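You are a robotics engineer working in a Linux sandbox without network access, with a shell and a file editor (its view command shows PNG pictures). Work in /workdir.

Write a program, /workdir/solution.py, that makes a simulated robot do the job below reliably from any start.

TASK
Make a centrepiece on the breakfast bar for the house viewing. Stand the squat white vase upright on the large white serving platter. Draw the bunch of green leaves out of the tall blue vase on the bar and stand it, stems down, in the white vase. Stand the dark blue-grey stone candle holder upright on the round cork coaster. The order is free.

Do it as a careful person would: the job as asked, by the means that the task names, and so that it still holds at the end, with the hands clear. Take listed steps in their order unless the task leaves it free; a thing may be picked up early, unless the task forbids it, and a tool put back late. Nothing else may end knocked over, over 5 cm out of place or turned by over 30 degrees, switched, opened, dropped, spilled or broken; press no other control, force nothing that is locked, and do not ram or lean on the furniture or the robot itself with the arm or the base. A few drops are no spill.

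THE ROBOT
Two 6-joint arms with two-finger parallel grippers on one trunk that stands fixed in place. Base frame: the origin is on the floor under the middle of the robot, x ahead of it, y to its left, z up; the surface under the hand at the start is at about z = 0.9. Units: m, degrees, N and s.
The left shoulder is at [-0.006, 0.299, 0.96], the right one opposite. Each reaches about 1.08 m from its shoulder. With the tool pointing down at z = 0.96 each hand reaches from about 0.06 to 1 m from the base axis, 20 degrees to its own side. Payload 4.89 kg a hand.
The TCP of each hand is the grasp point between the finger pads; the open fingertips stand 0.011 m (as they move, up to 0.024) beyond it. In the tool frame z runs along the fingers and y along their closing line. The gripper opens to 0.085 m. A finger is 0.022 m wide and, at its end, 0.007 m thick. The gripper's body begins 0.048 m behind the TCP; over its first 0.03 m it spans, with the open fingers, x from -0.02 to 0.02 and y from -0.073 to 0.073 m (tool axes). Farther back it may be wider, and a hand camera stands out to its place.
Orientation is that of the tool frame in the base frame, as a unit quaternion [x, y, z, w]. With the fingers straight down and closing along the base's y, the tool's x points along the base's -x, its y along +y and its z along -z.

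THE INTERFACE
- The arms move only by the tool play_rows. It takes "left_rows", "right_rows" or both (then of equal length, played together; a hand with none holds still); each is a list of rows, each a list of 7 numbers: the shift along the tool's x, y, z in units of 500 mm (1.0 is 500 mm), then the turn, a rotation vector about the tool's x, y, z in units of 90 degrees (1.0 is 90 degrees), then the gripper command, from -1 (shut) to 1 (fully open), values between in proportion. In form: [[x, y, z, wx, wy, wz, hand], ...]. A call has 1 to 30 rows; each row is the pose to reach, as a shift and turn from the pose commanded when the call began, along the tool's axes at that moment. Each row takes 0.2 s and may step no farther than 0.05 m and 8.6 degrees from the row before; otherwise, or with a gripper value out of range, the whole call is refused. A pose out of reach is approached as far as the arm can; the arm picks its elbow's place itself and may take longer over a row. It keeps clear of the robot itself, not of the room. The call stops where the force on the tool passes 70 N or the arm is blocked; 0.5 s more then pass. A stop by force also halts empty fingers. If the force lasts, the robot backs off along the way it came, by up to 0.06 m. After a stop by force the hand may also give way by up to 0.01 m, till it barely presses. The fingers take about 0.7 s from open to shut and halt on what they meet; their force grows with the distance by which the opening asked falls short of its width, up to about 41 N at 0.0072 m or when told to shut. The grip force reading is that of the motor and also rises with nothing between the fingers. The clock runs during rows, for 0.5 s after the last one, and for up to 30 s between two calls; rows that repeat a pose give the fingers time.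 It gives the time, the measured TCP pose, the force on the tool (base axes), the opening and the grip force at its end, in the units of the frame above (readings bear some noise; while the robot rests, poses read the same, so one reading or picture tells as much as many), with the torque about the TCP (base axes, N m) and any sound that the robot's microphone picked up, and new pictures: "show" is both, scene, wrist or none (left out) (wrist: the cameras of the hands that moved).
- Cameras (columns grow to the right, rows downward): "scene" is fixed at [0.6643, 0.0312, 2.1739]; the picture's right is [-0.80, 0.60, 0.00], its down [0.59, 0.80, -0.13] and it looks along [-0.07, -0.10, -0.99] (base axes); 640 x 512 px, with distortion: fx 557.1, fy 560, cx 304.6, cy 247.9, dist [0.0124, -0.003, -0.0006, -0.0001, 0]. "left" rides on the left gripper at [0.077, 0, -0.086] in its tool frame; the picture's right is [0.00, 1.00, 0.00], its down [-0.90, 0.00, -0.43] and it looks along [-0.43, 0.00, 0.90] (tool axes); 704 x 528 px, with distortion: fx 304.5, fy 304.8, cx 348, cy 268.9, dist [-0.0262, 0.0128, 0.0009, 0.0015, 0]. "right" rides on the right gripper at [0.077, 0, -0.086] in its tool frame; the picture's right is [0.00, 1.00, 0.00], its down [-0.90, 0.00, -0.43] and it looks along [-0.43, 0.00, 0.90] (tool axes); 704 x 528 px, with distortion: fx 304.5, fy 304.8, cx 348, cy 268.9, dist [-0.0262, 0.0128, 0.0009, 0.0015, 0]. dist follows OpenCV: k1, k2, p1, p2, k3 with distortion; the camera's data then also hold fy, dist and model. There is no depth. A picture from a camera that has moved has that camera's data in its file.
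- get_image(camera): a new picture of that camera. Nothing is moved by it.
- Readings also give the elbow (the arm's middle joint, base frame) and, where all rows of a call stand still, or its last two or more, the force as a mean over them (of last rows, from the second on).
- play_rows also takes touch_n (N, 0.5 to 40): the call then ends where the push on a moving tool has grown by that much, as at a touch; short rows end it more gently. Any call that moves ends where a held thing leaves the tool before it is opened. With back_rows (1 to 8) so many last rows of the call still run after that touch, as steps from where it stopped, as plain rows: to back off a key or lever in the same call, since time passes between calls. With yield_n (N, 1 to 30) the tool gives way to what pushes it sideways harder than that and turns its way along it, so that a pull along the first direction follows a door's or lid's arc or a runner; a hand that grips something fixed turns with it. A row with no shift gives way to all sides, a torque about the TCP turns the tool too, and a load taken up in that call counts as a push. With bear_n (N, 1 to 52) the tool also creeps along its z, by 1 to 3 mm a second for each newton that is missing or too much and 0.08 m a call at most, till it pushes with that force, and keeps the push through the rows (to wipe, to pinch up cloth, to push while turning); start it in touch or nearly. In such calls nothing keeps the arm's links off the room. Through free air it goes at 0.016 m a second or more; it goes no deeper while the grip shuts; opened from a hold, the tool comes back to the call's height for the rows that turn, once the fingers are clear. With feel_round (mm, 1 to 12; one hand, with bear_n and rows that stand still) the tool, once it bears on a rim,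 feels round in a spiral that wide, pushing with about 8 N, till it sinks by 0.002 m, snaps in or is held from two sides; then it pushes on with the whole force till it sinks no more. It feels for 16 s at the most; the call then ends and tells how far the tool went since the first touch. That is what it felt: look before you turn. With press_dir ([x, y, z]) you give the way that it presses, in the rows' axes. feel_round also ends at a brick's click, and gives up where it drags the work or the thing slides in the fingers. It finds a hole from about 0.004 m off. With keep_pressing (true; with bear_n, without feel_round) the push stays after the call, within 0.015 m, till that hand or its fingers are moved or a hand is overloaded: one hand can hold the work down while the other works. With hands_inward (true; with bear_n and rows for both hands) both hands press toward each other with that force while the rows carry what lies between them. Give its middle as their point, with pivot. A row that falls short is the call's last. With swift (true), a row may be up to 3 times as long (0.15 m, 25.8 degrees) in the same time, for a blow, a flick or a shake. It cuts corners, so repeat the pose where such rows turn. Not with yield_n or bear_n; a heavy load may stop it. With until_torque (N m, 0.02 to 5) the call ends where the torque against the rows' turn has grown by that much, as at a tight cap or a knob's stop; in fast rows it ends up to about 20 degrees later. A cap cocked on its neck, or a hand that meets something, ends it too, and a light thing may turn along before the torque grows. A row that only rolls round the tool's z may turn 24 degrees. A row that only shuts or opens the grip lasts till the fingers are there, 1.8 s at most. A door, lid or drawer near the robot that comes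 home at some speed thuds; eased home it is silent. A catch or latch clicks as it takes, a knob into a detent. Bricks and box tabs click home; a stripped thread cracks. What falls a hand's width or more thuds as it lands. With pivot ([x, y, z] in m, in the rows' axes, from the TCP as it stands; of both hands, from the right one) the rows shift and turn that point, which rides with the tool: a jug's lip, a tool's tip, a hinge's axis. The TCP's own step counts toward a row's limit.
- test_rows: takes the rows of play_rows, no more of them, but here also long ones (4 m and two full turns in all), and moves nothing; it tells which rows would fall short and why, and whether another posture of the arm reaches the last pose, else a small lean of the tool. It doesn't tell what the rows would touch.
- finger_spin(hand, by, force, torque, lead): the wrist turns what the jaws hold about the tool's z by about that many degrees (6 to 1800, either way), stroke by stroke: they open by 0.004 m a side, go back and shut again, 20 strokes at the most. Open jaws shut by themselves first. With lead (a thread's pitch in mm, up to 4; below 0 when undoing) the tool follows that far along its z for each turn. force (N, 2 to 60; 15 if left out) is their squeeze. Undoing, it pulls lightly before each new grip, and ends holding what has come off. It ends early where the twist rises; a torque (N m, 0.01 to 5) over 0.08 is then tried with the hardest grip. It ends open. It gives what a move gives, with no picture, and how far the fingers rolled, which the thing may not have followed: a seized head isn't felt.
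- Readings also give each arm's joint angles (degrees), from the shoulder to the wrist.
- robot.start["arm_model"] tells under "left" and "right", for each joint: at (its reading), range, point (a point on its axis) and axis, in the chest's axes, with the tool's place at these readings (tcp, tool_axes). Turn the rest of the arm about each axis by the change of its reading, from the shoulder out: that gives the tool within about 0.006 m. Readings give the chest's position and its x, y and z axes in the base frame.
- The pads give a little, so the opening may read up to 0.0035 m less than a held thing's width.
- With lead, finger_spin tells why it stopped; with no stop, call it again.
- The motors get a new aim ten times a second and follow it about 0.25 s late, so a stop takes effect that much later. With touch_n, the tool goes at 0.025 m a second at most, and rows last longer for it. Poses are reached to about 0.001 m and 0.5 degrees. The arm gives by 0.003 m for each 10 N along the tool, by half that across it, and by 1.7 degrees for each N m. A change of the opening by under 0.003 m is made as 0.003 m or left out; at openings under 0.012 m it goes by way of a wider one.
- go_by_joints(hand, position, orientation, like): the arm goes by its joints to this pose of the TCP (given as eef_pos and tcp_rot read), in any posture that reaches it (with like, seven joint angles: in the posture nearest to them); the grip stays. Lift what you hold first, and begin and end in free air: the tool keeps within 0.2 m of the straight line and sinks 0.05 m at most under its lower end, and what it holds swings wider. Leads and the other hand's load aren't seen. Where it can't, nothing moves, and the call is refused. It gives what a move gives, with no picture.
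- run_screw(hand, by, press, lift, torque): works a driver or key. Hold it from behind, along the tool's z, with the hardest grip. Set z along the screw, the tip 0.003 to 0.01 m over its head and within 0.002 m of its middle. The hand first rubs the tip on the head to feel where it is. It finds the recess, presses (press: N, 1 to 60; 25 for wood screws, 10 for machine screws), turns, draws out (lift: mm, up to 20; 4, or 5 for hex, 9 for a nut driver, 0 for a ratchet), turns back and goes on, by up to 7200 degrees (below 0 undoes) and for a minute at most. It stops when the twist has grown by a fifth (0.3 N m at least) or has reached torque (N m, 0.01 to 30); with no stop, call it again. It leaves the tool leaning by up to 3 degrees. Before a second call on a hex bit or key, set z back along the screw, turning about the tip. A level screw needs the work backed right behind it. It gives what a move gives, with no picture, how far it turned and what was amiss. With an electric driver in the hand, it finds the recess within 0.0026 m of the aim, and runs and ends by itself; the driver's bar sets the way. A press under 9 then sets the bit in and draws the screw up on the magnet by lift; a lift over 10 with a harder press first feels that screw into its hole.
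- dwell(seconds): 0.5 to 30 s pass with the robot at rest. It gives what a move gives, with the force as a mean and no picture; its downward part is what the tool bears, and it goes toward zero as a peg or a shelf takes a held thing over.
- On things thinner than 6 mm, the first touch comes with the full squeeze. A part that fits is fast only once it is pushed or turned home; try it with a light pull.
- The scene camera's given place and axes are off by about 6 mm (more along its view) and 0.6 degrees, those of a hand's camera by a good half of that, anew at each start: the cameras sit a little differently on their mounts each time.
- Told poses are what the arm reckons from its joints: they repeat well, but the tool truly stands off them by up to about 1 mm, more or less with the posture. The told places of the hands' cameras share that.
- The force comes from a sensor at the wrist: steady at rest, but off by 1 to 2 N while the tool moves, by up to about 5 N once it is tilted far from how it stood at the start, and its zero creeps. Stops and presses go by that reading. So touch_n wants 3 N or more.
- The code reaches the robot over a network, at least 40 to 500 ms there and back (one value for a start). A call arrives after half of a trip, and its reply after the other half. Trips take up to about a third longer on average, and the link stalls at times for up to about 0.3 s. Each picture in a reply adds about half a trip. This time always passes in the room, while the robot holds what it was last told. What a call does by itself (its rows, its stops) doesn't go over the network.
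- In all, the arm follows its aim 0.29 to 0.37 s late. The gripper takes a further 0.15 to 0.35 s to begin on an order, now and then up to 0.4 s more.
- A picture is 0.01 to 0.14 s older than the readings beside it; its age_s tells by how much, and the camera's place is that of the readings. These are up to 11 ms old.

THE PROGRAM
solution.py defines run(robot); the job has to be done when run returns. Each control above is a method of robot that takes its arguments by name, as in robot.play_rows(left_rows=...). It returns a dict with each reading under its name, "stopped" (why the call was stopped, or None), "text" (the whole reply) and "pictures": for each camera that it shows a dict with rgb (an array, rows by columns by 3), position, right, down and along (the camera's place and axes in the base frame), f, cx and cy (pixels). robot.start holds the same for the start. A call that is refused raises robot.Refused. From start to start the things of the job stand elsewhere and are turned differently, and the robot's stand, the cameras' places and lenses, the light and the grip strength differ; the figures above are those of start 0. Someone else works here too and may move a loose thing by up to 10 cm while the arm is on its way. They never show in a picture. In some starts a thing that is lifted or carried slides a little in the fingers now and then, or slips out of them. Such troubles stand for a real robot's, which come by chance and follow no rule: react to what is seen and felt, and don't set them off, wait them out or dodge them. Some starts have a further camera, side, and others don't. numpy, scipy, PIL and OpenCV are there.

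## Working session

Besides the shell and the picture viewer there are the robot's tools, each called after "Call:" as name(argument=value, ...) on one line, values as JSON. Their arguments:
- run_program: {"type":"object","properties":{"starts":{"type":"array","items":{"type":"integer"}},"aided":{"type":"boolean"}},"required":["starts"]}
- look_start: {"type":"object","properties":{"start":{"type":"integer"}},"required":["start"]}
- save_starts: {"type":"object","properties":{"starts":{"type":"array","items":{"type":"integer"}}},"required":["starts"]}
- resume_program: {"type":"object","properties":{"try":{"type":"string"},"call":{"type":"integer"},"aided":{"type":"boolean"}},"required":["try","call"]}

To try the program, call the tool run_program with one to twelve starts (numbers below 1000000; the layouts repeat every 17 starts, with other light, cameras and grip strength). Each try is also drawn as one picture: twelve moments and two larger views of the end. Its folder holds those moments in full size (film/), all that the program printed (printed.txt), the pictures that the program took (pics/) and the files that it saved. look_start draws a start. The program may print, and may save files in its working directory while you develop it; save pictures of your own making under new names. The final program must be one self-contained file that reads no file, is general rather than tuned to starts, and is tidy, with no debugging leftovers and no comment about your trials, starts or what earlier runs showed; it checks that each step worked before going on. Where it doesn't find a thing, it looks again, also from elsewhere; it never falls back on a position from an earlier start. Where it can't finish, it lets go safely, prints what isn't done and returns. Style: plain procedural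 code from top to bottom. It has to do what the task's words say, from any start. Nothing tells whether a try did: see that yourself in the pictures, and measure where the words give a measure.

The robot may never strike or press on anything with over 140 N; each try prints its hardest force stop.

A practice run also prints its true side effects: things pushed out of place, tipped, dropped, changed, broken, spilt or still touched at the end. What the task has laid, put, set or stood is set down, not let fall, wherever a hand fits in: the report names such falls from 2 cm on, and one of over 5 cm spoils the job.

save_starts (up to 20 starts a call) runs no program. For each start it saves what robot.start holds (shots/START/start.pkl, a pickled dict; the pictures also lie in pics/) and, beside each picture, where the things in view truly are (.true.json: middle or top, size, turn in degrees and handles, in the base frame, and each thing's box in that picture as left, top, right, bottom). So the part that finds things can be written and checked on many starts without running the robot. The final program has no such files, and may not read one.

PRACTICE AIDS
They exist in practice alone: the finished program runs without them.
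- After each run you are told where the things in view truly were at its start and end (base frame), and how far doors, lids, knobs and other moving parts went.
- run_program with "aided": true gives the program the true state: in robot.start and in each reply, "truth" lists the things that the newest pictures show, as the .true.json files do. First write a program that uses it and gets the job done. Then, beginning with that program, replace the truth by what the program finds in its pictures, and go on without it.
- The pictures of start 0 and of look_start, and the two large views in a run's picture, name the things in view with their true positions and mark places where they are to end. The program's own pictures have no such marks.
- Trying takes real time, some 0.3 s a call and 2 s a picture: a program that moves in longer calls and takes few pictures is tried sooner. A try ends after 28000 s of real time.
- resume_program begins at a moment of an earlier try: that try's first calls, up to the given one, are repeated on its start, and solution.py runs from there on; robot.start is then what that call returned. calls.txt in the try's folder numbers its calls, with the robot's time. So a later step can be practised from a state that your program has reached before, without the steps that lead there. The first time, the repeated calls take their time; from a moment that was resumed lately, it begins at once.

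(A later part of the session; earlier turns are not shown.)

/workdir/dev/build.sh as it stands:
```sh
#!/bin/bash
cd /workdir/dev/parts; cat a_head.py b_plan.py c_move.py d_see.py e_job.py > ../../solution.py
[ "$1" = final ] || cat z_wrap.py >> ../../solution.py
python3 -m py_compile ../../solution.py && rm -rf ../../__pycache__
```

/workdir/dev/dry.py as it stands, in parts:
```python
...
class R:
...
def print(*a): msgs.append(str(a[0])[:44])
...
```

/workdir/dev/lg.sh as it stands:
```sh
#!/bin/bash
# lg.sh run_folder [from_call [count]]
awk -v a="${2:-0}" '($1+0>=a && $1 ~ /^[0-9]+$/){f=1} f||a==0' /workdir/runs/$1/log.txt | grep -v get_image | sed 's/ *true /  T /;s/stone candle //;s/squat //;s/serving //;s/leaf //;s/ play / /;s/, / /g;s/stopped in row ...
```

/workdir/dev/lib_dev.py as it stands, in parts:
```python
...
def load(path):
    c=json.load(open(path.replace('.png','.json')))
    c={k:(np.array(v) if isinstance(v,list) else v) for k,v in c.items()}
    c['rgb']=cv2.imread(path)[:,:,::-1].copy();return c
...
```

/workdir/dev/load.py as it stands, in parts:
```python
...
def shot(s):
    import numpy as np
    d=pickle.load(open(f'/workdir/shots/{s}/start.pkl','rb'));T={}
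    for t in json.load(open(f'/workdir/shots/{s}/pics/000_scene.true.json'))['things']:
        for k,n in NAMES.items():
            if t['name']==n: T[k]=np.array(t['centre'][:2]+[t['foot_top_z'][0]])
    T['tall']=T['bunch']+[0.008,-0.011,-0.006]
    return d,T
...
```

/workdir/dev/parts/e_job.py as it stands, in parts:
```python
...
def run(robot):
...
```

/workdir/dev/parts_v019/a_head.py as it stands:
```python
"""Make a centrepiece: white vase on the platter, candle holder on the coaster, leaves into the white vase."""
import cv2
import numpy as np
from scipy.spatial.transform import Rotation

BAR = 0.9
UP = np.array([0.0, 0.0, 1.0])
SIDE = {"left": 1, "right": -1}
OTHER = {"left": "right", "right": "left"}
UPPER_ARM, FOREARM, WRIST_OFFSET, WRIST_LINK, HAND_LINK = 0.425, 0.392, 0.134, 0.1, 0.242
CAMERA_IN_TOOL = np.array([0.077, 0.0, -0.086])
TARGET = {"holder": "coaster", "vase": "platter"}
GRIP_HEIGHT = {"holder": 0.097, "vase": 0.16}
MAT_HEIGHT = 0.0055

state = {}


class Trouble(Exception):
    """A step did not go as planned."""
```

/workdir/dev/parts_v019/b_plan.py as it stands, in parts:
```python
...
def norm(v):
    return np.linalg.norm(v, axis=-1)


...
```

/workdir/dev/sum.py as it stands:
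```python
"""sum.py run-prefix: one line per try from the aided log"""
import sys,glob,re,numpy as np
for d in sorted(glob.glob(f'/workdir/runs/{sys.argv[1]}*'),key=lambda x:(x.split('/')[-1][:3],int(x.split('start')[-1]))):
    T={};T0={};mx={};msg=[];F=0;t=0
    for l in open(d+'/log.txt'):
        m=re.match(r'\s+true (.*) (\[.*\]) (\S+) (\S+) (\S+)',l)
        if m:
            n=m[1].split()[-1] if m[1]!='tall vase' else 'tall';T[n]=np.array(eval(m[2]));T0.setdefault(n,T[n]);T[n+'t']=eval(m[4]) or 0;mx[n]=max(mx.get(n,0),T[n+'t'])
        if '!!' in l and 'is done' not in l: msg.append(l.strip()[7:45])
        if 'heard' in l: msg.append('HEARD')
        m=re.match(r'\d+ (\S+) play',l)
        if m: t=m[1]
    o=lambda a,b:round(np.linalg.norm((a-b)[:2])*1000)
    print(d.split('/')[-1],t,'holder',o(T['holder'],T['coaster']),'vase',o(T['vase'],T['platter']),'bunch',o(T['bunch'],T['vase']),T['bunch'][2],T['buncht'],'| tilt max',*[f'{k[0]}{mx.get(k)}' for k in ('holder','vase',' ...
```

Call:
run_program(starts=[100,101,102,103,104,105])

```text
start 100: the program ran to its end; ended at 194 s after 114 calls; force stops 0; side effects: none; picture: runs/021_start100/film.png
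truly, at the start (base frame, m): stone candle holder middle [0.684, -0.272, 0.962], turned -68.0 degrees; coaster middle [0.43, 0.452, 0.903], turned 18.0 degrees; squat vase middle [0.954, -0.115, 0.988], turned 133.0 degrees; serving platter middle [0.438, -0.044, 0.912], turned -157.0 degrees; leaf bunch middle [0.75, -0.32, 1.092], turned -90.0 degrees
truly, at the end (base frame, m): stone candle holder middle [0.434, 0.459, 0.968], turned 15.0 degrees; coaster middle [0.43, 0.453, 0.903], turned 19.0 degrees; squat vase middle [0.436, -0.043, 0.993], turned 162.0 degrees; serving platter middle [0.438, -0.044, 0.912], turned -157.0 degrees; leaf bunch middle [0.429, -0.037, 1.107], turned -88.0 degrees
The centrepiece is done.

start 101: the program ran to its end; ended at 205 s after 123 calls; force stops 0; side effects: none; picture: runs/021_start101/film.png
truly, at the start (base frame, m): stone candle holder middle [0.684, -0.322, 0.962], turned -68.0 degrees; coaster middle [0.46, 0.44, 0.903], turned -151.0 degrees; squat vase middle [0.779, -0.162, 0.988], turned -172.0 degrees; serving platter middle [0.454, 0.01, 0.912], turned -95.0 degrees; leaf bunch middle [0.75, -0.37, 1.092], turned -90.0 degrees
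truly, at the end (base frame, m): stone candle holder middle [0.459, 0.437, 0.968], turned -13.0 degrees; coaster middle [0.461, 0.441, 0.903], turned -151.0 degrees; squat vase middle [0.457, 0.011, 0.993], turned -180.0 degrees; serving platter middle [0.454, 0.01, 0.912], turned -95.0 degrees; leaf bunch middle [0.454, 0.023, 1.105], turned -90.0 degrees
truly, parts that move: kettle switch turns from 0 (shut) to 14 (open) degrees: 0 at the start, 0 to 0 on the way, 0 at the end
the holder has moved by 0.057 m
The centrepiece is done.

start 102: the program ran to its end; ended at 241 s after 121 calls; force stops 0; side effects: none; picture: runs/021_start102/film.png
truly, at the start (base frame, m): stone candle holder middle [0.684, -0.322, 0.962], turned -68.0 degrees; coaster middle [0.418, 0.405, 0.903], turned -119.0 degrees; squat vase middle [0.924, -0.093, 0.988], turned 112.0 degrees; serving platter middle [0.677, -0.057, 0.912], turned -94.0 degrees; leaf bunch middle [0.75, -0.37, 1.092], turned -90.0 degrees
truly, at the end (base frame, m): stone candle holder middle [0.417, 0.408, 0.968], turned 9.0 degrees; coaster middle [0.418, 0.405, 0.903], turned -119.0 degrees; squat vase middle [0.675, -0.058, 0.993], turned 110.0 degrees; serving platter middle [0.677, -0.057, 0.912], turned -94.0 degrees; leaf bunch middle [0.671, -0.048, 1.104], turned -100.0 degrees
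the vase has moved by 0.080 m
The centrepiece is done.

start 103: the program ran to its end; ended at 242 s after 140 calls; force stops 0; side effects: none; picture: runs/021_start103/film.png
truly, at the start (base frame, m): stone candle holder middle [0.684, -0.272, 0.962], turned -68.0 degrees; coaster middle [0.392, 0.504, 0.903], turned 117.0 degrees; squat vase middle [0.65, -0.015, 0.988], turned -15.0 degrees; serving platter middle [0.377, 0.021, 0.912], turned -65.0 degrees; leaf bunch middle [0.75, -0.32, 1.092], turned -90.0 degrees; white vase top [0.65, -0.015, 0.906], turned -15.0 degrees
truly, at the end (base frame, m): stone candle holder middle [0.394, 0.505, 0.968], turned 10.0 degrees; coaster middle [0.392, 0.504, 0.903], turned 117.0 degrees; squat vase middle [0.377, 0.022, 0.993], turned -15.0 degrees; serving platter middle [0.377, 0.021, 0.912], turned -65.0 degrees; leaf bunch middle [0.371, 0.028, 1.106], turned -84.0 degrees
the holder has slipped
The centrepiece is done.

start 104: the program ran to its end; ended at 225 s after 112 calls; force stops 0; side effects: none; picture: runs/021_start104/film.png
truly, at the start (base frame, m): stone candle holder middle [0.734, -0.272, 0.962], turned -68.0 degrees; coaster middle [0.555, 0.416, 0.903], turned 24.0 degrees; squat vase middle [0.771, -0.095, 0.988], turned -40.0 degrees; serving platter middle [0.49, -0.07, 0.912], turned -156.0 degrees; leaf bunch middle [0.8, -0.32, 1.092], turned -90.0 degrees
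truly, at the end (base frame, m): stone candle holder middle [0.551, 0.414, 0.968], turned -8.0 degrees; coaster middle [0.555, 0.416, 0.903], turned 24.0 degrees; squat vase middle [0.491, -0.069, 0.993], turned -40.0 degrees; serving platter middle [0.49, -0.07, 0.912], turned -156.0 degrees; leaf bunch middle [0.486, -0.06, 1.105], turned -88.0 degrees; white vase top [0.491, -0.069, 0.911], turned -40.0 degrees
truly, parts that move: kettle switch turns from 0 (shut) to 14 (open) degrees: 0 at the start, 0 to 0 on the way, 0 at the end
The centrepiece is done.

start 105: the program ran to its end; ended at 194 s after 114 calls; force stops 0; side effects: none; picture: runs/021_start105/film.png
truly, at the start (base frame, m): stone candle holder middle [0.684, -0.272, 0.962], turned -68.0 degrees; coaster middle [0.501, 0.495, 0.903], turned 59.0 degrees; squat vase middle [0.857, -0.018, 0.988], turned -173.0 degrees; serving platter middle [0.433, -0.018, 0.912], turned -100.0 degrees; leaf bunch middle [0.75, -0.32, 1.092], turned -90.0 degrees; white vase top [0.857, -0.018, 0.906], turned -173.0 degrees
truly, at the end (base frame, m): stone candle holder middle [0.505, 0.502, 0.968], turned 8.0 degrees; coaster middle [0.501, 0.495, 0.903], turned 59.0 degrees; squat vase middle [0.428, -0.014, 0.993], turned -173.0 degrees; serving platter middle [0.433, -0.018, 0.912], turned -100.0 degrees; leaf bunch middle [0.42, -0.006, 1.104], turned -78.0 degrees
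truly, parts that move: kettle switch turns from 0 (shut) to 14 (open) degrees: 0 at the start, 0 to 0 on the way, 0 at the end
The centrepiece is done.
```

View /workdir/runs/021_start103/film.png

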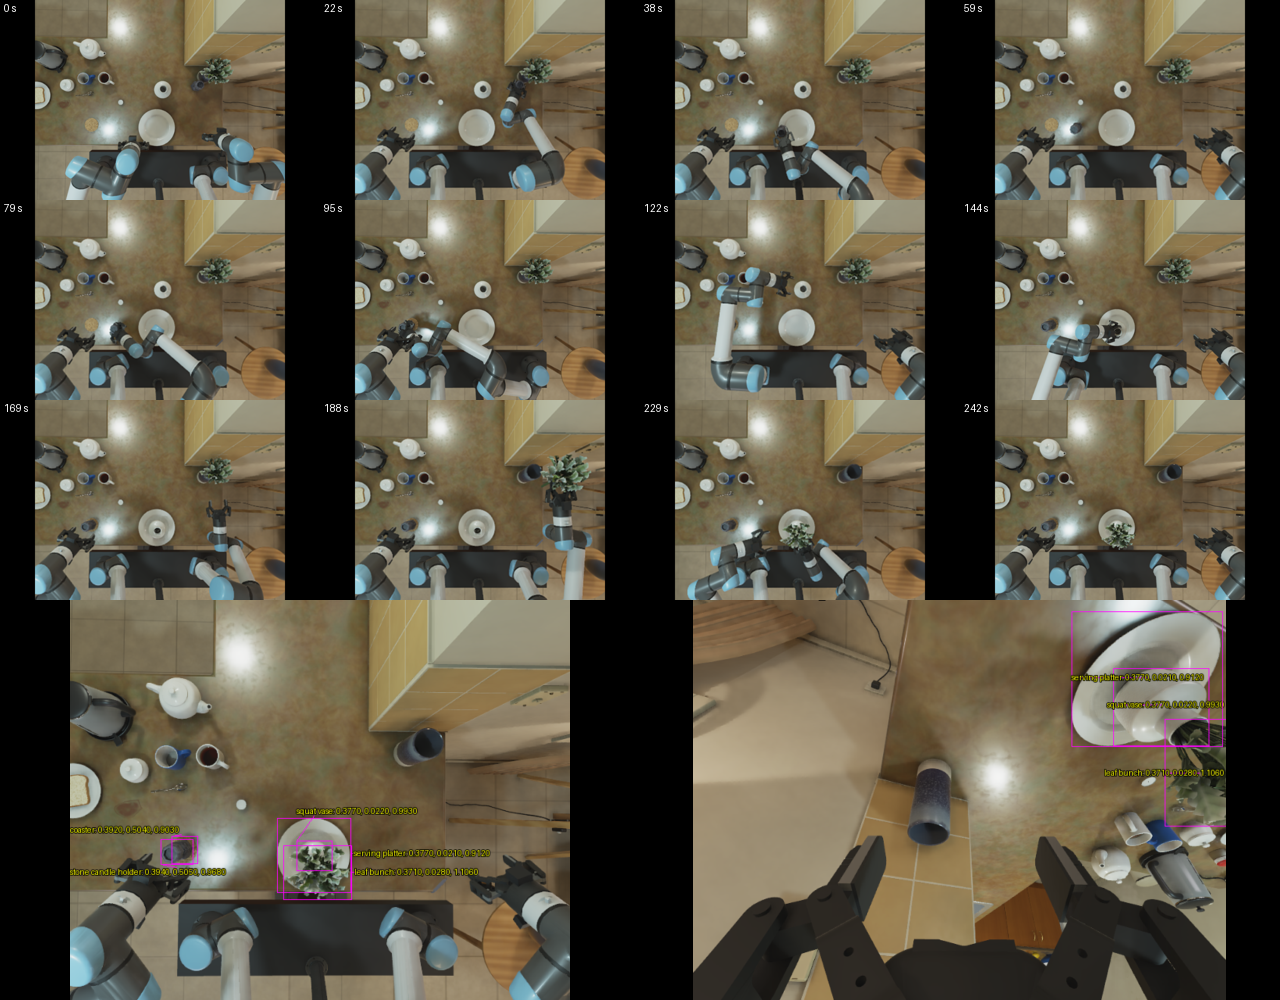

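```bash
cd /workdir; cp -r dev/parts dev/parts_v021; cp solution.py dev/solution_v021.py; ls runs/021_start103; cat runs/021_start103/calls.txt | head -60 | cut -c1-160
```

```text
calls.txt
film
film.png
pics
printed.txt
solution.py
1 2.6 s play_rows
2 4.8 s play_rows
3 5.0 s get_image
4 5.3 s get_image
5 5.6 s get_image
6 14.5 s play_rows
7 14.7 s get_image
8 16.9 s play_rows
9 17.1 s get_image
10 19.3 s play_rows
11 21.7 s play_rows
12 22.7 s play_rows
13 22.9 s get_image
14 24.8 s play_rows
15 24.9 s get_image
16 27.2 s play_rows
17 27.4 s get_image
18 30.1 s play_rows
19 30.3 s get_image
20 32.8 s play_rows
21 33.0 s get_image
22 35.4 s play_rows
23 35.6 s get_image
24 38.1 s play_rows
25 38.3 s get_image
26 40.6 s play_rows
27 40.8 s get_image
28 43.7 s play_rows
29 44.9 s play_rows
30 45.9 s play_rows
31 48.7 s play_rows
32 50.5 s play_rows
33 52.6 s play_rows
34 52.8 s get_image
35 54.1 s play_rows
36 58.9 s play_rows
37 59.1 s get_image
38 59.4 s get_image
39 59.7 s get_image
40 72.3 s play_rows
41 72.5 s get_image
42 74.7 s play_rows
43 74.8 s get_image
44 77.0 s play_rows
45 79.4 s play_rows
46 80.4 s play_rows
47 80.5 s get_image
48 82.5 s play_rows
49 82.6 s get_image
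50 85.0 s play_rows
51 85.2 s get_image
52 87.2 s play_rows
53 87.4 s get_image
54 89.6 s play_rows
55 89.7 s get_image
56 91.8 s play_rows
57 92.0 s get_image
58 94.3 s play_rows
59 94.5 s get_image
60 95.0 s get_image
```

```bash
cd /workdir; cat dev/dry.py; python3 - <<'E'
import pickle
s=pickle.load(open('/workdir/shots/0/start.pkl','rb'))
print(s['arm_model']['right']['range'])
E
```

```text
"""dry.py seeds: kinematic dry run of the job code with fake perception on the 17 layouts"""
import sys,os; sys.path.insert(0,'/workdir/dev')
from load import *
exec(parts('a_head','b_plan','c_move','d_see','e_job'))
class R:
    class Refused(Exception): pass
def setpose(h,w): state['now'][h+'_eef_pos']=w[0].copy();state['now'][h+'_tcp_rot']=Rotation.from_matrix(w[1]).as_quat()
def play(hand,poses,step=0.04,turn=7,touch_n=0):
    pl,fr=sample_path([pose(hand)]+poses,0.02,5);q,m,_,_=solve_arm(hand,pl,fr)
    if m.min()<-1.5: msgs.append(f'LIMIT {hand} {q[m.argmin()].round()}')
    w=poses[-1];held=state['held']
    if touch_n and held and held[1] in TARGET: w=np.append(w[0][:2],BAR+0.006+GRIP_HEIGHT[held[1]]),w[1]
    elif touch_n and not held: w=back(w,0.012)
    setpose(hand,w);n[0]+=1;return 'touch' if touch_n else None
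def set_grip(hand,*c):
    state['grip'][hand]=c[-1]
    if c[-1]==-1:
        k=min(('vase','holder','bunch'),key=lambda k:norm(pose(hand)[0]-TR[k]-GRIP_HEIGHT.get(k,0.24)*UP));G[0]=k
        state['now'][hand+'_width']={'vase':0.054,'holder':0.067,'bunch':0.068}[k];state['now'][hand+'_ft_force']=[0,0,-5]
    else:
        if G[0]=='bunch': TR['bunch']=TR['vase']+0.006*UP
        elif G[0]: TR[G[0]]=pose(hand)[0]-GRIP_HEIGHT[G[0]]*UP
        G[0]=None;state['now'][hand+'_width']=0.085;state['now'][hand+'_ft_force']=[0,0,0]
def look(*cams,**k): return [{'position':pose(c)[0]+pose(c)[1]@CAMERA_IN_TOOL if c in SIDE else np.zeros(3)} for c in cams]
def prepare(*a,**k): pass
def hide(p,*a): return p
def noise(s=0.004): return np.append(rng.normal(size=2)*s,0)
def locate_near(name,*a):
    if name==mv[0] and state['near']:
        for _ in range(200):
            p=TR[name]+rng.uniform(0.05,0.1)*heading(rng.uniform(0,360));r=POSTS[name][0][0]
            if gap_to_room((p+0.012*UP)[None],np.array([r]),posts(name,'bunch'))>0.01 and p[1]>TR['tall vase'][1]-0.09: TR[name]=p;break
        mv[0]=None
    return TR[name]+noise(0.003),1
def follow(b,p,n,foot,axis,ahead): return foot,axis
def find_all(P,found):
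    for k in POSTS: state['at'][k]=TR[k]+noise();found.add(k)
    state['bunch in']='vase' if norm(TR['bunch']-TR['vase'])<0.05 else 'tall vase'
def find_wall(P): state['wall corner']=(TR['tall vase']+noise(0.007))[:2]+[0.073,0.156]
def sight_stem(p,m):
    pl,fr=pose('right');ax=fr@Rotation.from_rotvec(np.radians(tilt)).apply([-1,0,0]);return pl+fr@[0,0,0.02]-0.228*ax,ax,1
def print(*a): msgs.append(str(a[0])[:44])
import builtins
for seed in range(int(sys.argv[1]),int(sys.argv[2])):
  for s in range(17):
    rng=np.random.default_rng(seed*100+s);d,TR=shot(s);TR['tall vase']=TR.pop('tall');msgs=[];G=[None];n=[0];state.clear()
    mv=[None if seed==0 else rng.choice(['vase','holder'])];m0=mv[0];tilt=[rng.normal()*3,-rng.uniform(2,15),0]
    R.start=dict(d,pictures=dict.fromkeys(('scene','left','right')));t=time.time();run(R)
    msgs=[m for m in msgs if 'has moved' not in m]
    if msgs!=['The centrepiece is done.'] or time.time()-t>25: builtins.print(seed,s,m0,n[0],round(time.time()-t),list(dict.fromkeys(msgs)),{k:TR[k][:2].round(3).tolist() for k in ('vase','holder')},flush=True)
  builtins.print('seed',seed,'over',flush=True)
[[-170.0, 170.0], [-95.0, 112.0], [0.0, 0.0], [2.0, 164.0], [-66.0, 273.0], [-170.0, 170.0], [-175.0, 175.0]]
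```

```bash
cd /workdir/dev; python3 - <<'E'
s=open('dry.py').read()
i=s.index('import builtins')
new=s[:i]+'''import builtins
L=[shot(s) for s in range(17)]
A={k:np.array([l[1][k] for l in L]) for k in L[0][1] if all(k in l[1] for l in L)}
if len(sys.argv)<3:
    for s in range(17): builtins.print(s,*[f'{k[:4]} {A[k][s][:2].round(2)}' for k in ('tall','holder','vase','platter','coaster')])
    sys.exit()
for seed in range(int(sys.argv[1]),int(sys.argv[2])):
    rng=np.random.default_rng(seed)
    while 1:
        d,T0=L[rng.integers(17)];TR={k:v.copy() for k,v in T0.items()};TR['tall vase']=TR.pop('tall')
        for k in ('vase','platter','coaster'): TR[k][:2]=rng.uniform(A[k][:,:2].min(0)-0.01,A[k][:,:2].max(0)+0.01)
        r={'vase':0.06,'platter':0.135,'coaster':0.05,'holder':0.04,'tall vase':0.05}
        if all(norm((TR[a]-TR[b])[:2])>r[a]+r[b]+0.035 for a in ('vase','platter','coaster') for b in r if a!=b): break
    first={k:TR[k][:2].round(3).tolist() for k in r}
    msgs=[];G=[None];n=[0];state.clear()
    mv=[rng.choice(['vase','holder',None])];m0=mv[0];tilt=[rng.normal()*3,-rng.uniform(2,15),0]
    R.start=dict(d,pictures=dict.fromkeys(('scene','left','right')));t=time.time();run(R)
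    msgs=[m for m in msgs if 'has moved' not in m]
    if msgs!=['The centrepiece is done.'] or time.time()-t>30: builtins.print(seed,m0,n[0],round(time.time()-t),list(dict.fromkeys(msgs)),first,{k:TR[k][:2].round(3).tolist() for k in ('vase','holder')},flush=True)
builtins.print('over')
'''
open('dry2.py','w').write(new)
E
python3 dry2.py; (timeout 560 python3 dry2.py 0 50 > /tmp/d2a.txt 2>&1 &) ; timeout 560 python3 dry2.py 50 100 > /tmp/d2b.txt 2>&1; sleep 5; cat /tmp/d2a.txt /tmp/d2b.txt
```

```text
0 tall [ 0.76 -0.38] hold [ 0.68 -0.32] vase [ 0.92 -0.09] plat [ 0.68 -0.06] coas [0.42 0.4 ]
1 tall [ 0.76 -0.33] hold [ 0.68 -0.27] vase [ 0.65 -0.02] plat [0.38 0.02] coas [0.39 0.5 ]
2 tall [ 0.81 -0.33] hold [ 0.73 -0.27] vase [ 0.77 -0.1 ] plat [ 0.49 -0.07] coas [0.56 0.42]
3 tall [ 0.76 -0.33] hold [ 0.68 -0.27] vase [ 0.86 -0.02] plat [ 0.43 -0.02] coas [0.5 0.5]
4 tall [ 0.76 -0.28] hold [ 0.68 -0.22] vase [0.74 0.02] plat [0.46 0.  ] coas [0.46 0.4 ]
5 tall [ 0.76 -0.28] hold [ 0.68 -0.22] vase [ 0.74 -0.03] plat [ 0.45 -0.01] coas [0.37 0.41]
6 tall [ 0.81 -0.33] hold [ 0.73 -0.27] vase [0.92 0.02] plat [ 0.61 -0.06] coas [0.5  0.29]
7 tall [ 0.76 -0.28] hold [ 0.68 -0.22] vase [ 0.85 -0.03] plat [0.5  0.08] coas [0.44 0.6 ]
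8 tall [ 0.76 -0.28] hold [ 0.68 -0.22] vase [ 0.77 -0.14] plat [0.71 0.15] coas [0.46 0.62]
9 tall [ 0.81 -0.33] hold [ 0.73 -0.27] vase [ 0.77 -0.03] plat [0.41 0.13] coas [0.63 0.19]
10 tall [ 0.76 -0.28] hold [ 0.68 -0.22] vase [0.66 0.04] plat [0.38 0.15] coas [0.45 0.55]
11 tall [ 0.76 -0.38] hold [ 0.68 -0.32] vase [ 0.77 -0.24] plat [0.7  0.03] coas [0.41 0.39]
12 tall [ 0.76 -0.38] hold [ 0.68 -0.32] vase [ 0.77 -0.24] plat [0.59 0.02] coas [0.44 0.48]
13 tall [ 0.81 -0.33] hold [ 0.73 -0.27] vase [ 0.89 -0.08] plat [ 0.45 -0.1 ] coas [0.52 0.34]
14 tall [ 0.81 -0.33] hold [ 0.73 -0.27] vase [ 0.94 -0.1 ] plat [0.43 0.04] coas [0.52 0.56]
15 tall [ 0.76 -0.33] hold [ 0.68 -0.27] vase [ 0.95 -0.12] plat [ 0.44 -0.04] coas [0.43 0.45]
16 tall [ 0.76 -0.38] hold [ 0.68 -0.32] vase [ 0.78 -0.16] plat [0.45 0.01] coas [0.46 0.44]
8 vase 40 5 ['no way found to go on', 'Not done, or not seen to be done: the white '] {'vase': [0.96, -0.153], 'platter': [0.643, 0.126], 'coaster': [0.472, 0.378], 'holder': [0.684, -0.322], 'tall vase': [0.758, -0.381]} {'vase': [1.046, -0.159], 'holder': [0.475, 0.378]}
12 vase 40 6 ['no way found to go on', 'Not done, or not seen to be done: the white '] {'vase': [0.947, -0.192], 'platter': [0.428, -0.015], 'coaster': [0.428, 0.484], 'holder': [0.684, -0.222], 'tall vase': [0.758, -0.281]} {'vase': [0.947, -0.192], 'holder': [0.435, 0.487]}
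18 holder 66 8 ['no way found to go on', 'Not done, or not seen to be done: the leaves'] {'vase': [0.872, -0.165], 'platter': [0.394, 0.154], 'coaster': [0.52, 0.472], 'holder': [0.684, -0.272], 'tall vase': [0.758, -0.331]} {'vase': [0.394, 0.146], 'holder': [0.52, 0.47]}
19 holder 42 8 ['no way found to go on', 'Not done, or not seen to be done: the white '] {'vase': [0.94, -0.167], 'platter': [0.386, -0.026], 'coaster': [0.563, 0.534], 'holder': [0.684, -0.222], 'tall vase': [0.758, -0.281]} {'vase': [0.94, -0.167], 'holder': [0.561, 0.529]}
23 None 55 3 ['no way found to go on', 'The centrepiece is done.'] {'vase': [0.848, -0.211], 'platter': [0.405, 0.067], 'coaster': [0.6, 0.27], 'holder': [0.684, -0.322], 'tall vase': [0.758, -0.381]} {'vase': [0.41, 0.063], 'holder': [0.599, 0.267]}
25 vase 38 7 ['no way found to go on', 'Not done, or not seen to be done: the white '] {'vase': [0.895, -0.213], 'platter': [0.445, 0.098], 'coaster': [0.618, 0.339], 'holder': [0.734, -0.272], 'tall vase': [0.808, -0.331]} {'vase': [0.895, -0.213], 'holder': [0.616, 0.342]}
34 vase 40 7 ['no way found to go on', 'Not done, or not seen to be done: the white '] {'vase': [0.923, -0.176], 'platter': [0.595, 0.021], 'coaster': [0.582, 0.58], 'holder': [0.684, -0.272], 'tall vase': [0.758, -0.331]} {'vase': [0.923, -0.176], 'holder': [0.578, 0.581]}
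41 None 40 8 ['no way found to go on', 'Not done, or not seen to be done: the white '] {'vase': [0.889, -0.212], 'platter': [0.657, 0.121], 'coaster': [0.461, 0.411], 'holder': [0.684, -0.322], 'tall vase': [0.758, -0.381]} {'vase': [0.889, -0.212], 'holder': [0.469, 0.415]}
42 holder 40 8 ['no way found to go on', 'Not done, or not seen to be done: the white '] {'vase': [0.895, -0.211], 'platter': [0.524, -0.01], 'coaster': [0.621, 0.472], 'holder': [0.734, -0.272], 'tall vase': [0.808, -0.331]} {'vase': [0.895, -0.211], 'holder': [0.618, 0.473]}
over
54 vase 38 8 ['no way found to go on', 'Not done, or not seen to be done: the white '] {'vase': [0.889, -0.133], 'platter': [0.656, 0.147], 'coaster': [0.422, 0.48], 'holder': [0.684, -0.222], 'tall vase': [0.758, -0.281]} {'vase': [0.889, -0.133], 'holder': [0.424, 0.479]}
59 holder 40 7 ['no way found to go on', 'Not done, or not seen to be done: the white '] {'vase': [0.908, -0.214], 'platter': [0.498, -0.06], 'coaster': [0.408, 0.181], 'holder': [0.734, -0.272], 'tall vase': [0.808, -0.331]} {'vase': [0.908, -0.214], 'holder': [0.411, 0.174]}
60 holder 40 7 ['no way found to go on', 'Not done, or not seen to be done: the white '] {'vase': [0.961, -0.13], 'platter': [0.478, 0.074], 'coaster': [0.37, 0.437], 'holder': [0.684, -0.222], 'tall vase': [0.758, -0.281]} {'vase': [0.961, -0.13], 'holder': [0.368, 0.429]}
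63 holder 40 8 ['no way found to go on', 'Not done, or not seen to be done: the white '] {'vase': [0.961, -0.19], 'platter': [0.543, -0.056], 'coaster': [0.412, 0.346], 'holder': [0.684, -0.222], 'tall vase': [0.758, -0.281]} {'vase': [0.961, -0.19], 'holder': [0.412, 0.351]}
70 holder 38 8 ['no way found to go on', 'Not done, or not seen to be done: the white '] {'vase': [0.875, -0.152], 'platter': [0.706, 0.091], 'coaster': [0.491, 0.273], 'holder': [0.684, -0.222], 'tall vase': [0.758, -0.281]} {'vase': [0.875, -0.152], 'holder': [0.491, 0.275]}
73 vase 50 8 ['no way found to go on', 'Not done, or not seen to be done: the white '] {'vase': [0.945, -0.245], 'platter': [0.418, -0.091], 'coaster': [0.551, 0.584], 'holder': [0.684, -0.322], 'tall vase': [0.758, -0.381]} {'vase': [0.945, -0.245], 'holder': [0.554, 0.589]}
87 holder 40 8 ['no way found to go on', 'Not done, or not seen to be done: the white '] {'vase': [0.894, -0.198], 'platter': [0.535, 0.006], 'coaster': [0.416, 0.424], 'holder': [0.684, -0.222], 'tall vase': [0.758, -0.281]} {'vase': [0.894, -0.198], 'holder': [0.415, 0.419]}
95 holder 48 8 ['no way found to go on', 'Not done, or not seen to be done: the white '] {'vase': [0.936, -0.181], 'platter': [0.499, 0.001], 'coaster': [0.496, 0.252], 'holder': [0.684, -0.222], 'tall vase': [0.758, -0.281]} {'vase': [0.936, -0.181], 'holder': [0.5, 0.258]}
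98 None 38 6 ['no way found to go on', 'Not done, or not seen to be done: the white '] {'vase': [0.916, -0.228], 'platter': [0.468, -0.087], 'coaster': [0.461, 0.306], 'holder': [0.684, -0.222], 'tall vase': [0.758, -0.281]} {'vase': [0.916, -0.228], 'holder': [0.463, 0.303]}
over
```

```bash
cd /workdir/dev; python3 - <<'E'
s=open('dry2.py').read()
s=s.replace("if a!=b): break","if a!=b) and norm(np.maximum((TR['vase'][:2]-TR['tall vase'][:2]-[0.077,0.156])*[-1,1],0))>0.06: break")
open('dry2.py','w').write(s)
E
(timeout 570 python3 dry2.py 0 90 > /tmp/d2a.txt 2>&1 &) ; timeout 570 python3 dry2.py 100 190 > /tmp/d2b.txt 2>&1; sleep 5; cat /tmp/d2a.txt /tmp/d2b.txt
```

```text
8 vase 40 6 ['no way found to go on', 'Not done, or not seen to be done: the white '] {'vase': [0.96, -0.153], 'platter': [0.643, 0.126], 'coaster': [0.472, 0.378], 'holder': [0.684, -0.322], 'tall vase': [0.758, -0.381]} {'vase': [1.046, -0.159], 'holder': [0.475, 0.378]}
over
```

```bash
cd /workdir/dev; ./build.sh
```

```text
(no output)
```

Call:
run_program(starts=[106,107,108,109,110,111,112,113,114,115,116,117], aided=true)

```text
start 106: the program ran to its end; ended at 224 s after 138 calls; force stops 0; side effects: none; picture: runs/022_start106/film.png
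truly, at the start (base frame, m): stone candle holder middle [0.684, -0.222, 0.962], turned -68.0 degrees; coaster middle [0.456, 0.4, 0.903], turned 122.0 degrees; squat vase middle [0.738, 0.022, 0.988], turned 67.0 degrees; serving platter middle [0.458, 0.005, 0.912], turned 82.0 degrees; leaf bunch middle [0.75, -0.27, 1.092], turned -90.0 degrees
truly, at the end (base frame, m): stone candle holder middle [0.459, 0.4, 0.968], turned -9.0 degrees; coaster middle [0.457, 0.4, 0.903], turned 122.0 degrees; squat vase middle [0.461, 0.003, 0.993], turned 67.0 degrees; serving platter middle [0.458, 0.005, 0.912], turned 82.0 degrees; leaf bunch middle [0.453, 0.011, 1.105], turned -78.0 degrees
The centrepiece is done.

start 107: the program ran to its end; ended at 180 s after 110 calls; force stops 0; side effects: none; picture: runs/022_start107/film.png
truly, at the start (base frame, m): stone candle holder middle [0.684, -0.222, 0.962], turned -68.0 degrees; coaster middle [0.374, 0.41, 0.903], turned 97.0 degrees; squat vase middle [0.735, -0.028, 0.988], turned 19.0 degrees; serving platter middle [0.451, -0.007, 0.912], turned 73.0 degrees; leaf bunch middle [0.75, -0.27, 1.092], turned -90.0 degrees
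truly, at the end (base frame, m): stone candle holder middle [0.372, 0.412, 0.968], turned 22.0 degrees; coaster middle [0.374, 0.41, 0.903], turned 97.0 degrees; squat vase middle [0.454, -0.008, 0.993], turned 19.0 degrees; serving platter middle [0.451, -0.007, 0.912], turned 73.0 degrees; leaf bunch middle [0.447, 0.0, 1.105], turned -79.0 degrees
The centrepiece is done.

start 108: the program ran to its end; ended at 255 s after 121 calls; force stops 0; side effects: none; picture: runs/022_start108/film.png
truly, at the start (base frame, m): stone candle holder middle [0.734, -0.272, 0.962], turned -68.0 degrees; coaster middle [0.498, 0.292, 0.903], turned 25.0 degrees; squat vase middle [0.917, 0.017, 0.988], turned -59.0 degrees; serving platter middle [0.608, -0.055, 0.912], turned 93.0 degrees; leaf bunch middle [0.8, -0.32, 1.092], turned -90.0 degrees; white vase top [0.917, 0.017, 0.906], turned -59.0 degrees
truly, at the end (base frame, m): stone candle holder middle [0.495, 0.295, 0.968], turned -60.0 degrees; coaster middle [0.499, 0.292, 0.903], turned 25.0 degrees; squat vase middle [0.602, -0.055, 0.993], turned -59.0 degrees; serving platter middle [0.608, -0.055, 0.912], turned 93.0 degrees; leaf bunch middle [0.597, -0.045, 1.104], turned -93.0 degrees
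holder has moved by 0.095 m
The centrepiece is done.

start 109: the program ran to its end; ended at 225 s after 123 calls; force stops 0; side effects: none; picture: runs/022_start109/film.png
truly, at the start (base frame, m): stone candle holder middle [0.684, -0.222, 0.962], turned -68.0 degrees; coaster middle [0.444, 0.603, 0.903], turned -116.0 degrees; squat vase middle [0.849, -0.033, 0.988], turned 58.0 degrees; serving platter middle [0.497, 0.078, 0.912], turned 90.0 degrees; leaf bunch middle [0.75, -0.27, 1.092], turned -90.0 degrees
truly, at the end (base frame, m): stone candle holder middle [0.446, 0.604, 0.968], turned 43.0 degrees; coaster middle [0.444, 0.603, 0.903], turned -116.0 degrees; squat vase middle [0.501, 0.079, 0.993], turned 58.0 degrees; serving platter middle [0.497, 0.078, 0.912], turned 90.0 degrees; leaf bunch middle [0.497, 0.088, 1.105], turned -80.0 degrees
truly, parts that move: kettle switch turns from 0 (shut) to 14 (open) degrees: 0 at the start, 0 to 0 on the way, 0 at the end
vase has moved by 0.059 m
The centrepiece is done.

start 110: the program ran to its end; ended at 298 s after 137 calls; force stops 0; side effects: none; picture: runs/022_start110/film.png
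truly, at the start (base frame, m): stone candle holder middle [0.684, -0.222, 0.962], turned -68.0 degrees; coaster middle [0.462, 0.624, 0.903], turned 105.0 degrees; squat vase middle [0.768, -0.14, 0.988], turned -90.0 degrees; serving platter middle [0.708, 0.152, 0.912], turned -171.0 degrees; leaf bunch middle [0.75, -0.27, 1.092], turned -90.0 degrees
truly, at the end (base frame, m): stone candle holder middle [0.456, 0.63, 0.968], turned 25.0 degrees; coaster middle [0.463, 0.625, 0.903], turned 106.0 degrees; squat vase middle [0.705, 0.146, 0.993], turned -90.0 degrees; serving platter middle [0.708, 0.152, 0.912], turned -171.0 degrees; leaf bunch middle [0.7, 0.155, 1.105], turned -84.0 degrees
truly, parts that move: kettle switch turns from 0 (shut) to 14 (open) degrees: 0 at the start, 0 to 0 on the way, 0 at the end
left hand was stopped: stopped in row 6 (left ha
The centrepiece is done.

start 111: the program ran to its end; ended at 185 s after 106 calls; force stops 0; side effects: none; picture: runs/022_start111/film.png
truly, at the start (base frame, m): stone candle holder middle [0.734, -0.272, 0.962], turned -68.0 degrees; coaster middle [0.631, 0.188, 0.903], turned 18.0 degrees; squat vase middle [0.766, -0.033, 0.988], turned 18.0 degrees; serving platter middle [0.413, 0.126, 0.912], turned 89.0 degrees; leaf bunch middle [0.8, -0.32, 1.092], turned -90.0 degrees; white vase top [0.766, -0.033, 0.906], turned 18.0 degrees
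truly, at the end (base frame, m): stone candle holder middle [0.634, 0.195, 0.968], turned -68.0 degrees; coaster middle [0.631, 0.188, 0.903], turned 18.0 degrees; squat vase middle [0.414, 0.131, 0.993], turned 18.0 degrees; serving platter middle [0.413, 0.126, 0.912], turned 89.0 degrees; leaf bunch middle [0.406, 0.139, 1.104], turned -69.0 degrees
The centrepiece is done.

start 112: the program ran to its end; ended at 201 s after 114 calls; force stops 0; side effects: none; picture: runs/022_start112/film.png
truly, at the start (base frame, m): stone candle holder middle [0.684, -0.222, 0.962], turned -68.0 degrees; coaster middle [0.45, 0.553, 0.903], turned 64.0 degrees; squat vase middle [0.658, 0.044, 0.988], turned -99.0 degrees; serving platter middle [0.375, 0.146, 0.912], turned -100.0 degrees; leaf bunch middle [0.75, -0.27, 1.092], turned -90.0 degrees; white vase top [0.658, 0.044, 0.906], turned -99.0 degrees
truly, at the end (base frame, m): stone candle holder middle [0.445, 0.553, 0.968], turned 22.0 degrees; coaster middle [0.45, 0.553, 0.903], turned 64.0 degrees; squat vase middle [0.374, 0.145, 0.993], turned -99.0 degrees; serving platter middle [0.375, 0.146, 0.912], turned -100.0 degrees; leaf bunch middle [0.364, 0.151, 1.104], turned -66.0 degrees
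truly, parts that move: kettle switch turns from 0 (shut) to 14 (open) degrees: 0 at the start, 0 to 0 on the way, 0 at the end
The centrepiece is done.

start 113: the program ran to its end; ended at 195 s after 110 calls; force stops 0; side effects: none; picture: runs/022_start113/film.png
truly, at the start (base frame, m): stone candle holder middle [0.684, -0.322, 0.962], turned -68.0 degrees; coaster middle [0.414, 0.388, 0.903], turned 122.0 degrees; squat vase middle [0.768, -0.24, 0.988], turned -90.0 degrees; serving platter middle [0.699, 0.03, 0.912], turned -169.0 degrees; leaf bunch middle [0.75, -0.37, 1.092], turned -90.0 degrees; white vase top [0.768, -0.24, 0.906], turned -90.0 degrees
truly, at the end (base frame, m): stone candle holder middle [0.411, 0.386, 0.968], turned -30.0 degrees; coaster middle [0.414, 0.388, 0.903], turned 122.0 degrees; squat vase middle [0.693, 0.031, 0.993], turned -91.0 degrees; serving platter middle [0.699, 0.03, 0.912], turned -169.0 degrees; leaf bunch middle [0.69, 0.041, 1.105], turned -93.0 degrees
The centrepiece is done.

start 114: the program ran to its end; ended at 215 s after 114 calls; force stops 0; side effects: none; picture: runs/022_start114/film.png
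truly, at the start (base frame, m): stone candle holder middle [0.684, -0.322, 0.962], turned -68.0 degrees; coaster middle [0.443, 0.483, 0.903], turned -94.0 degrees; squat vase middle [0.768, -0.24, 0.988], turned -90.0 degrees; serving platter middle [0.59, 0.022, 0.912], turned 71.0 degrees; leaf bunch middle [0.75, -0.37, 1.092], turned -90.0 degrees; white vase top [0.768, -0.24, 0.906], turned -90.0 degrees; tealight middle [0.56, 0.24, 0.908], turned -90.0 degrees
truly, at the end (base frame, m): stone candle holder middle [0.445, 0.487, 0.968], turned -18.0 degrees; coaster middle [0.443, 0.483, 0.903], turned -94.0 degrees; squat vase middle [0.588, 0.024, 0.993], turned -90.0 degrees; serving platter middle [0.59, 0.022, 0.912], turned 71.0 degrees; leaf bunch middle [0.583, 0.033, 1.105], turned -86.0 degrees
truly, parts that move: kettle switch turns from 0 (shut) to 14 (open) degrees: 0 at the start, 0 to 0 on the way, 0 at the end
The centrepiece is done.

start 115: the program ran to its end; ended at 188 s after 110 calls; force stops 0; side effects: none; picture: runs/022_start115/film.png
truly, at the start (base frame, m): stone candle holder middle [0.734, -0.272, 0.962], turned -68.0 degrees; coaster middle [0.518, 0.341, 0.903], turned 97.0 degrees; squat vase middle [0.888, -0.084, 0.988], turned -5.0 degrees; serving platter middle [0.448, -0.101, 0.912], turned 23.0 degrees; leaf bunch middle [0.8, -0.32, 1.092], turned -90.0 degrees
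truly, at the end (base frame, m): stone candle holder middle [0.517, 0.338, 0.968], turned -7.0 degrees; coaster middle [0.518, 0.341, 0.903], turned 97.0 degrees; squat vase middle [0.449, -0.099, 0.993], turned -5.0 degrees; serving platter middle [0.448, -0.101, 0.912], turned 23.0 degrees; leaf bunch middle [0.444, -0.09, 1.105], turned -84.0 degrees
The centrepiece is done.

start 116: the program ran to its end; ended at 211 s after 118 calls; force stops 0; side effects: none; picture: runs/022_start116/film.png
truly, at the start (base frame, m): stone candle holder middle [0.734, -0.272, 0.962], turned -68.0 degrees; coaster middle [0.519, 0.559, 0.903], turned 57.0 degrees; squat vase middle [0.937, -0.103, 0.988], turned -113.0 degrees; serving platter middle [0.427, 0.043, 0.912], turned 113.0 degrees; leaf bunch middle [0.8, -0.32, 1.092], turned -90.0 degrees
truly, at the end (base frame, m): stone candle holder middle [0.517, 0.568, 0.968], turned 27.0 degrees; coaster middle [0.519, 0.559, 0.903], turned 57.0 degrees; squat vase middle [0.426, 0.044, 0.993], turned -123.0 degrees; serving platter middle [0.427, 0.043, 0.912], turned 113.0 degrees; leaf bunch middle [0.42, 0.048, 1.108], turned -81.0 degrees
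truly, parts that move: kettle switch turns from 0 (shut) to 14 (open) degrees: 0 at the start, 0 to 0 on the way, 0 at the end
The centrepiece is done.

start 117: the program ran to its end; ended at 225 s after 114 calls; force stops 0; side effects: none; picture: runs/022_start117/film.png
truly, at the start (base frame, m): stone candle holder middle [0.684, -0.272, 0.962], turned -68.0 degrees; coaster middle [0.43, 0.452, 0.903], turned 18.0 degrees; squat vase middle [0.954, -0.115, 0.988], turned 133.0 degrees; serving platter middle [0.438, -0.044, 0.912], turned -157.0 degrees; leaf bunch middle [0.75, -0.32, 1.092], turned -90.0 degrees; white vase top [0.954, -0.115, 0.906], turned 133.0 degrees
truly, at the end (base frame, m): stone candle holder middle [0.427, 0.452, 0.968], turned 19.0 degrees; coaster middle [0.43, 0.451, 0.903], turned 18.0 degrees; squat vase middle [0.433, -0.046, 0.993], turned 161.0 degrees; serving platter middle [0.438, -0.044, 0.912], turned -157.0 degrees; leaf bunch middle [0.426, -0.038, 1.105], turned -77.0 degrees
The centrepiece is done.
```

```bash
cd /workdir/dev; python3 sum.py 022
```

```text
022_start106 223.6 holder 2 vase 4 bunch 11 1.105 1 | tilt max h1 v1 t1 b4 | moved 
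022_start107 179.5 holder 3 vase 3 bunch 11 1.105 1 | tilt max h1 v2 t1 b10 | moved 
022_start108 252.8 holder 5 vase 6 bunch 11 1.104 1 | tilt max h0 v1 t1 b10 | moved ['holder has moved by 0.095 m']
022_start109 224.0 holder 2 vase 4 bunch 10 1.105 9 | tilt max h0 v1 t0 b9 | moved ['vase has moved by 0.059 m']
022_start110 295.9 holder 9 vase 7 bunch 10 1.105 4 | tilt max h5 v0 t0 b16 | moved ['left hand was stopped: stopped in row ']
022_start111 183.9 holder 8 vase 5 bunch 11 1.104 2 | tilt max h0 v1 t1 b8 | moved 
022_start112 199.9 holder 5 vase 1 bunch 12 1.104 2 | tilt max h0 v1 t1 b5 | moved 
022_start113 194.1 holder 4 vase 6 bunch 10 1.105 7 | tilt max h1 v1 t1 b8 | moved 
022_start114 214.0 holder 4 vase 3 bunch 10 1.105 2 | tilt max h1 v1 t2 b8 | moved 
022_start115 187.6 holder 3 vase 2 bunch 10 1.105 4 | tilt max h1 v1 t1 b11 | moved 
022_start116 210.2 holder 9 vase 1 bunch 7 1.108 12 | tilt max h2 v1 t2 b13 | moved 
022_start117 223.4 holder 3 vase 5 bunch 11 1.105 2 | tilt max h1 v1 t1 b4 | moved 
```

```bash
cd /workdir/dev; grep -n '!!' ../runs/022_start110/log.txt | cut -c1-200; n=$(grep -B6 '!!' ../runs/022_start110/log.txt | grep -oE '^[0-9]+' | head -1); ./lg.sh 022_start110 $((n-12)) 45
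```

```text
38:   !! the left hand was stopped: stopped in row 6 (left hand): the held thing left the tool; the commanded pose is now the measured one
269:   !! The centrepiece is done.
2 6.2 right 9 [0.4201 -0.3799 1.3791] F [0.5 1.0 -0.2] w 0.0853 0.1   
   # map_foliage [750 -280 1175] 2.01
   # locate tall vase [758 -287 900] err  q 0.41 [-0.04 0.17 0.24]
   # locate vase [763 -137 900] err [-5 3] q 0.88 [0.56 0.32 0.14]
   # locate holder [679 -221 900] err [-5 1] q 0.79 [0.39 0.4 0.3]
   # locate platter [702 149 900] err [-6 -3] q 1.18 [0.59 0.59 0.58]
   # locate coaster [457 626 900] err [-5 2] q 0.65 [0.43 0.22 0.0]
   # find_wall err [1 2]
   # plan_carry holder 4.8 left p37 y0 y70
   # plan_carry vase 6.3 left p30 y-40 y-40
6 20.7 left 20 [0.5803 -0.2212 1.0691] F [-0.5 0.3 -0.6] w 0.0853 0.1   
  T tall vase [0.758 -0.281 1.013] -90.0 0 0.9
   # locate holder [674 -223 900] err [-10 -1] q 0.36 [0.36]
8 24.0 left 6 [0.6333 -0.2235 1.0331] F [-0.8 0.9 -0.6] w 0.0853 0.1   
   # locate holder [680 -224 900] err [-4 -2] q 0.25 [0.25]
10 27.2 left 6 [0.6824 -0.2232 0.9972] F [-0.5 0.6 -0.7] w 0.0853 0.0   
11 29.9 left 2 [0.6822 -0.2232 0.9978] F [-0.2 3.0 1.5] w 0.0665 39.0   
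  T holder [0.685 -0.223 0.962] -69.0 0 0.9
12 31.3 left 1 [0.6822 -0.2232 0.9978] F [-0.4 2.8 1.5] w 0.0665 38.0   
14 34.2 left 5 [0.6814 -0.2252 1.039] F [-0.5 0.9 -6.8] w 0.0665 38.1   
  T holder [0.684 -0.225 1.003] -69.0 0 0.941
   # check_hold foot [682 -225 942] tilt 0 err [-3 0 1]
16 38.2 left 6 [0.6322 -0.2231 1.0457] F [-1.2 2.7 4.1] w 0.0432 1.6   STOP the held thing left the tool
  T holder [0.648 -0.227 0.962] -72.0 0 0.9
   !! the left hand was stopped: STOP the held thing left the tool
17 39.7 left 2 [0.6332 -0.223 1.0433] F [-0.8 0.7 -0.7] w 0.0 31.9   
  T holder [0.649 -0.227 0.962] -72.0 0 0.9
18 41.0 left 1 [0.6332 -0.223 1.0434] F [-0.9 0.8 -1.0] w 0.0 31.9   
19 42.9 left 2 [0.6331 -0.2234 1.0435] F [-0.6 -0.6 -0.3] w 0.0208 0.0   
  T holder [0.648 -0.227 0.962] -72.0 0 0.9
20 45.0 left 5 [0.6325 -0.2231 1.0735] F [-0.8 0.9 -1.3] w 0.0208 0.1   
21 47.4 left 2 [0.6325 -0.2231 1.0732] F [-0.6 1.0 -1.4] w 0.0853 0.0   
22 49.9 left 7 [0.5451 -0.2236 1.1393] F [-0.3 1.0 -1.5] w 0.0853 0.1   
24 55.6 left 19 [0.4199 0.3791 1.3816] F [0.0 -0.5 -0.4] w 0.0853 0.1   
25 57.2 right 2 [0.42 -0.3798 1.3806] F [0.7 0.9 0.4] w 0.0853 0.1   
   # map_foliage [750 -280 1175] 2.01
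   # locate tall vase [760 -284 900] err [2 -3] q 0.59 [0.24 -0.04 0.19 0.34]
   # locate vase [765 -138 900] err [-3 2] q 0.87 [0.15 0.56 0.31 0.15]
   # locate holder [643 -228 900] err [-5 -1] q 0.88 [0.37 0.46 0.42 0.34]
   # locate platter [701 148 900] err [-7 -4] q 1.18 [0.26 0.59 0.58 0.58]
   # locate coaster [457 626 900] err [-5 2] q 0.65 [0.0 0.43 0.22 0.0]
   # plan_carry holder 6.5 left p45 y10 y100
   # plan_carry vase 5.6 left p45 y-50 y-50
29 72.7 left 20 [0.5591 -0.2415 1.081] F [0.1 1.1 -0.3] w 0.0853 0.0   
   # locate holder [643 -229 900] err [-5 -2] q 0.38 [0.38]
```

```bash
cd /workdir/runs; python3 - <<'E'
import glob,re,numpy as np
n=0
for d in sorted(glob.glob('0*')):
    if not 16<=int(d[:3])<=22: continue
    try: L=open(d+'/log.txt').read().split('\n')
    except: continue
    n+=1;T={};T0={};tg=None
    for i,l in enumerate(L):
        m=re.match(r'\s+true (.*) (\[.*\]) (\S+) (\S+) (\S+)',l)
        if m: k=m[1].split()[-1] if m[1]!='tall vase' else 'tall';T[k]=np.array(eval(m[2]));T0.setdefault(k,T[k])
        m=re.match(r'(\d+) (\S+) play (\w+) \d+ (\[.*?\]) F (\[.*?\]) w (\S+)',l)
        if m:
            last=m
            if float(m[6])>0.08: tg=float(m[2])
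        if '!!' in l and ('left the tool' in l or 'slipped' in l):
            p=np.array(eval(last[4]));k=min(('vase','holder'),key=lambda k:np.linalg.norm((T[k]-p)[:2]))
            print(d,k,'t since open %.1f'%(float(last[2])-tg),'dist %.3f'%np.linalg.norm((T[k]-T0[k])[:2]),'r platter %.3f'%np.linalg.norm((T[k]-T['platter'])[:2]),'tcp z',p[2],l.strip()[3:30])
print(n)
E
```

```text
016_start12 vase t since open 6.6 dist 0.025 r platter 0.295 tcp z 1.1056 the left hand was stopped: 
016_start7 vase t since open 6.6 dist 0.069 r platter 0.419 tcp z 1.1011 the left hand was stopped: 
016_start8 holder t since open 6.4 dist 0.030 r platter 0.390 tcp z 1.0469 the left hand was stopped: 
017_start14 holder t since open 6.9 dist 0.012 r platter 0.429 tcp z 1.0401 the left hand was stopped: 
018_start10 holder t since open 25.6 dist 0.802 r platter 0.409 tcp z 1.0451 the holder has slipped
018_start12 vase t since open 11.2 dist 0.099 r platter 0.218 tcp z 1.1022 the left hand was stopped: 
018_start12 vase t since open 1.7 dist 0.320 r platter 0.008 tcp z 1.4099 the bunch has slipped out o
019_start37 holder t since open 25.3 dist 0.696 r platter 0.432 tcp z 1.0394 the holder has slipped
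020_start42 vase t since open 5.7 dist 0.002 r platter 0.299 tcp z 1.1015 the left hand was stopped: 
020_start43 holder t since open 12.3 dist 0.232 r platter 0.289 tcp z 1.0405 the left hand was stopped: 
020_start43 vase t since open 9.5 dist 0.106 r platter 0.291 tcp z 1.1029 the left hand was stopped: 
020_start8 vase t since open 9.0 dist 0.049 r platter 0.255 tcp z 1.1037 the left hand was stopped: 
022_start110 holder t since open 11.0 dist 0.036 r platter 0.384 tcp z 1.0457 the left hand was stopped: 
58
```

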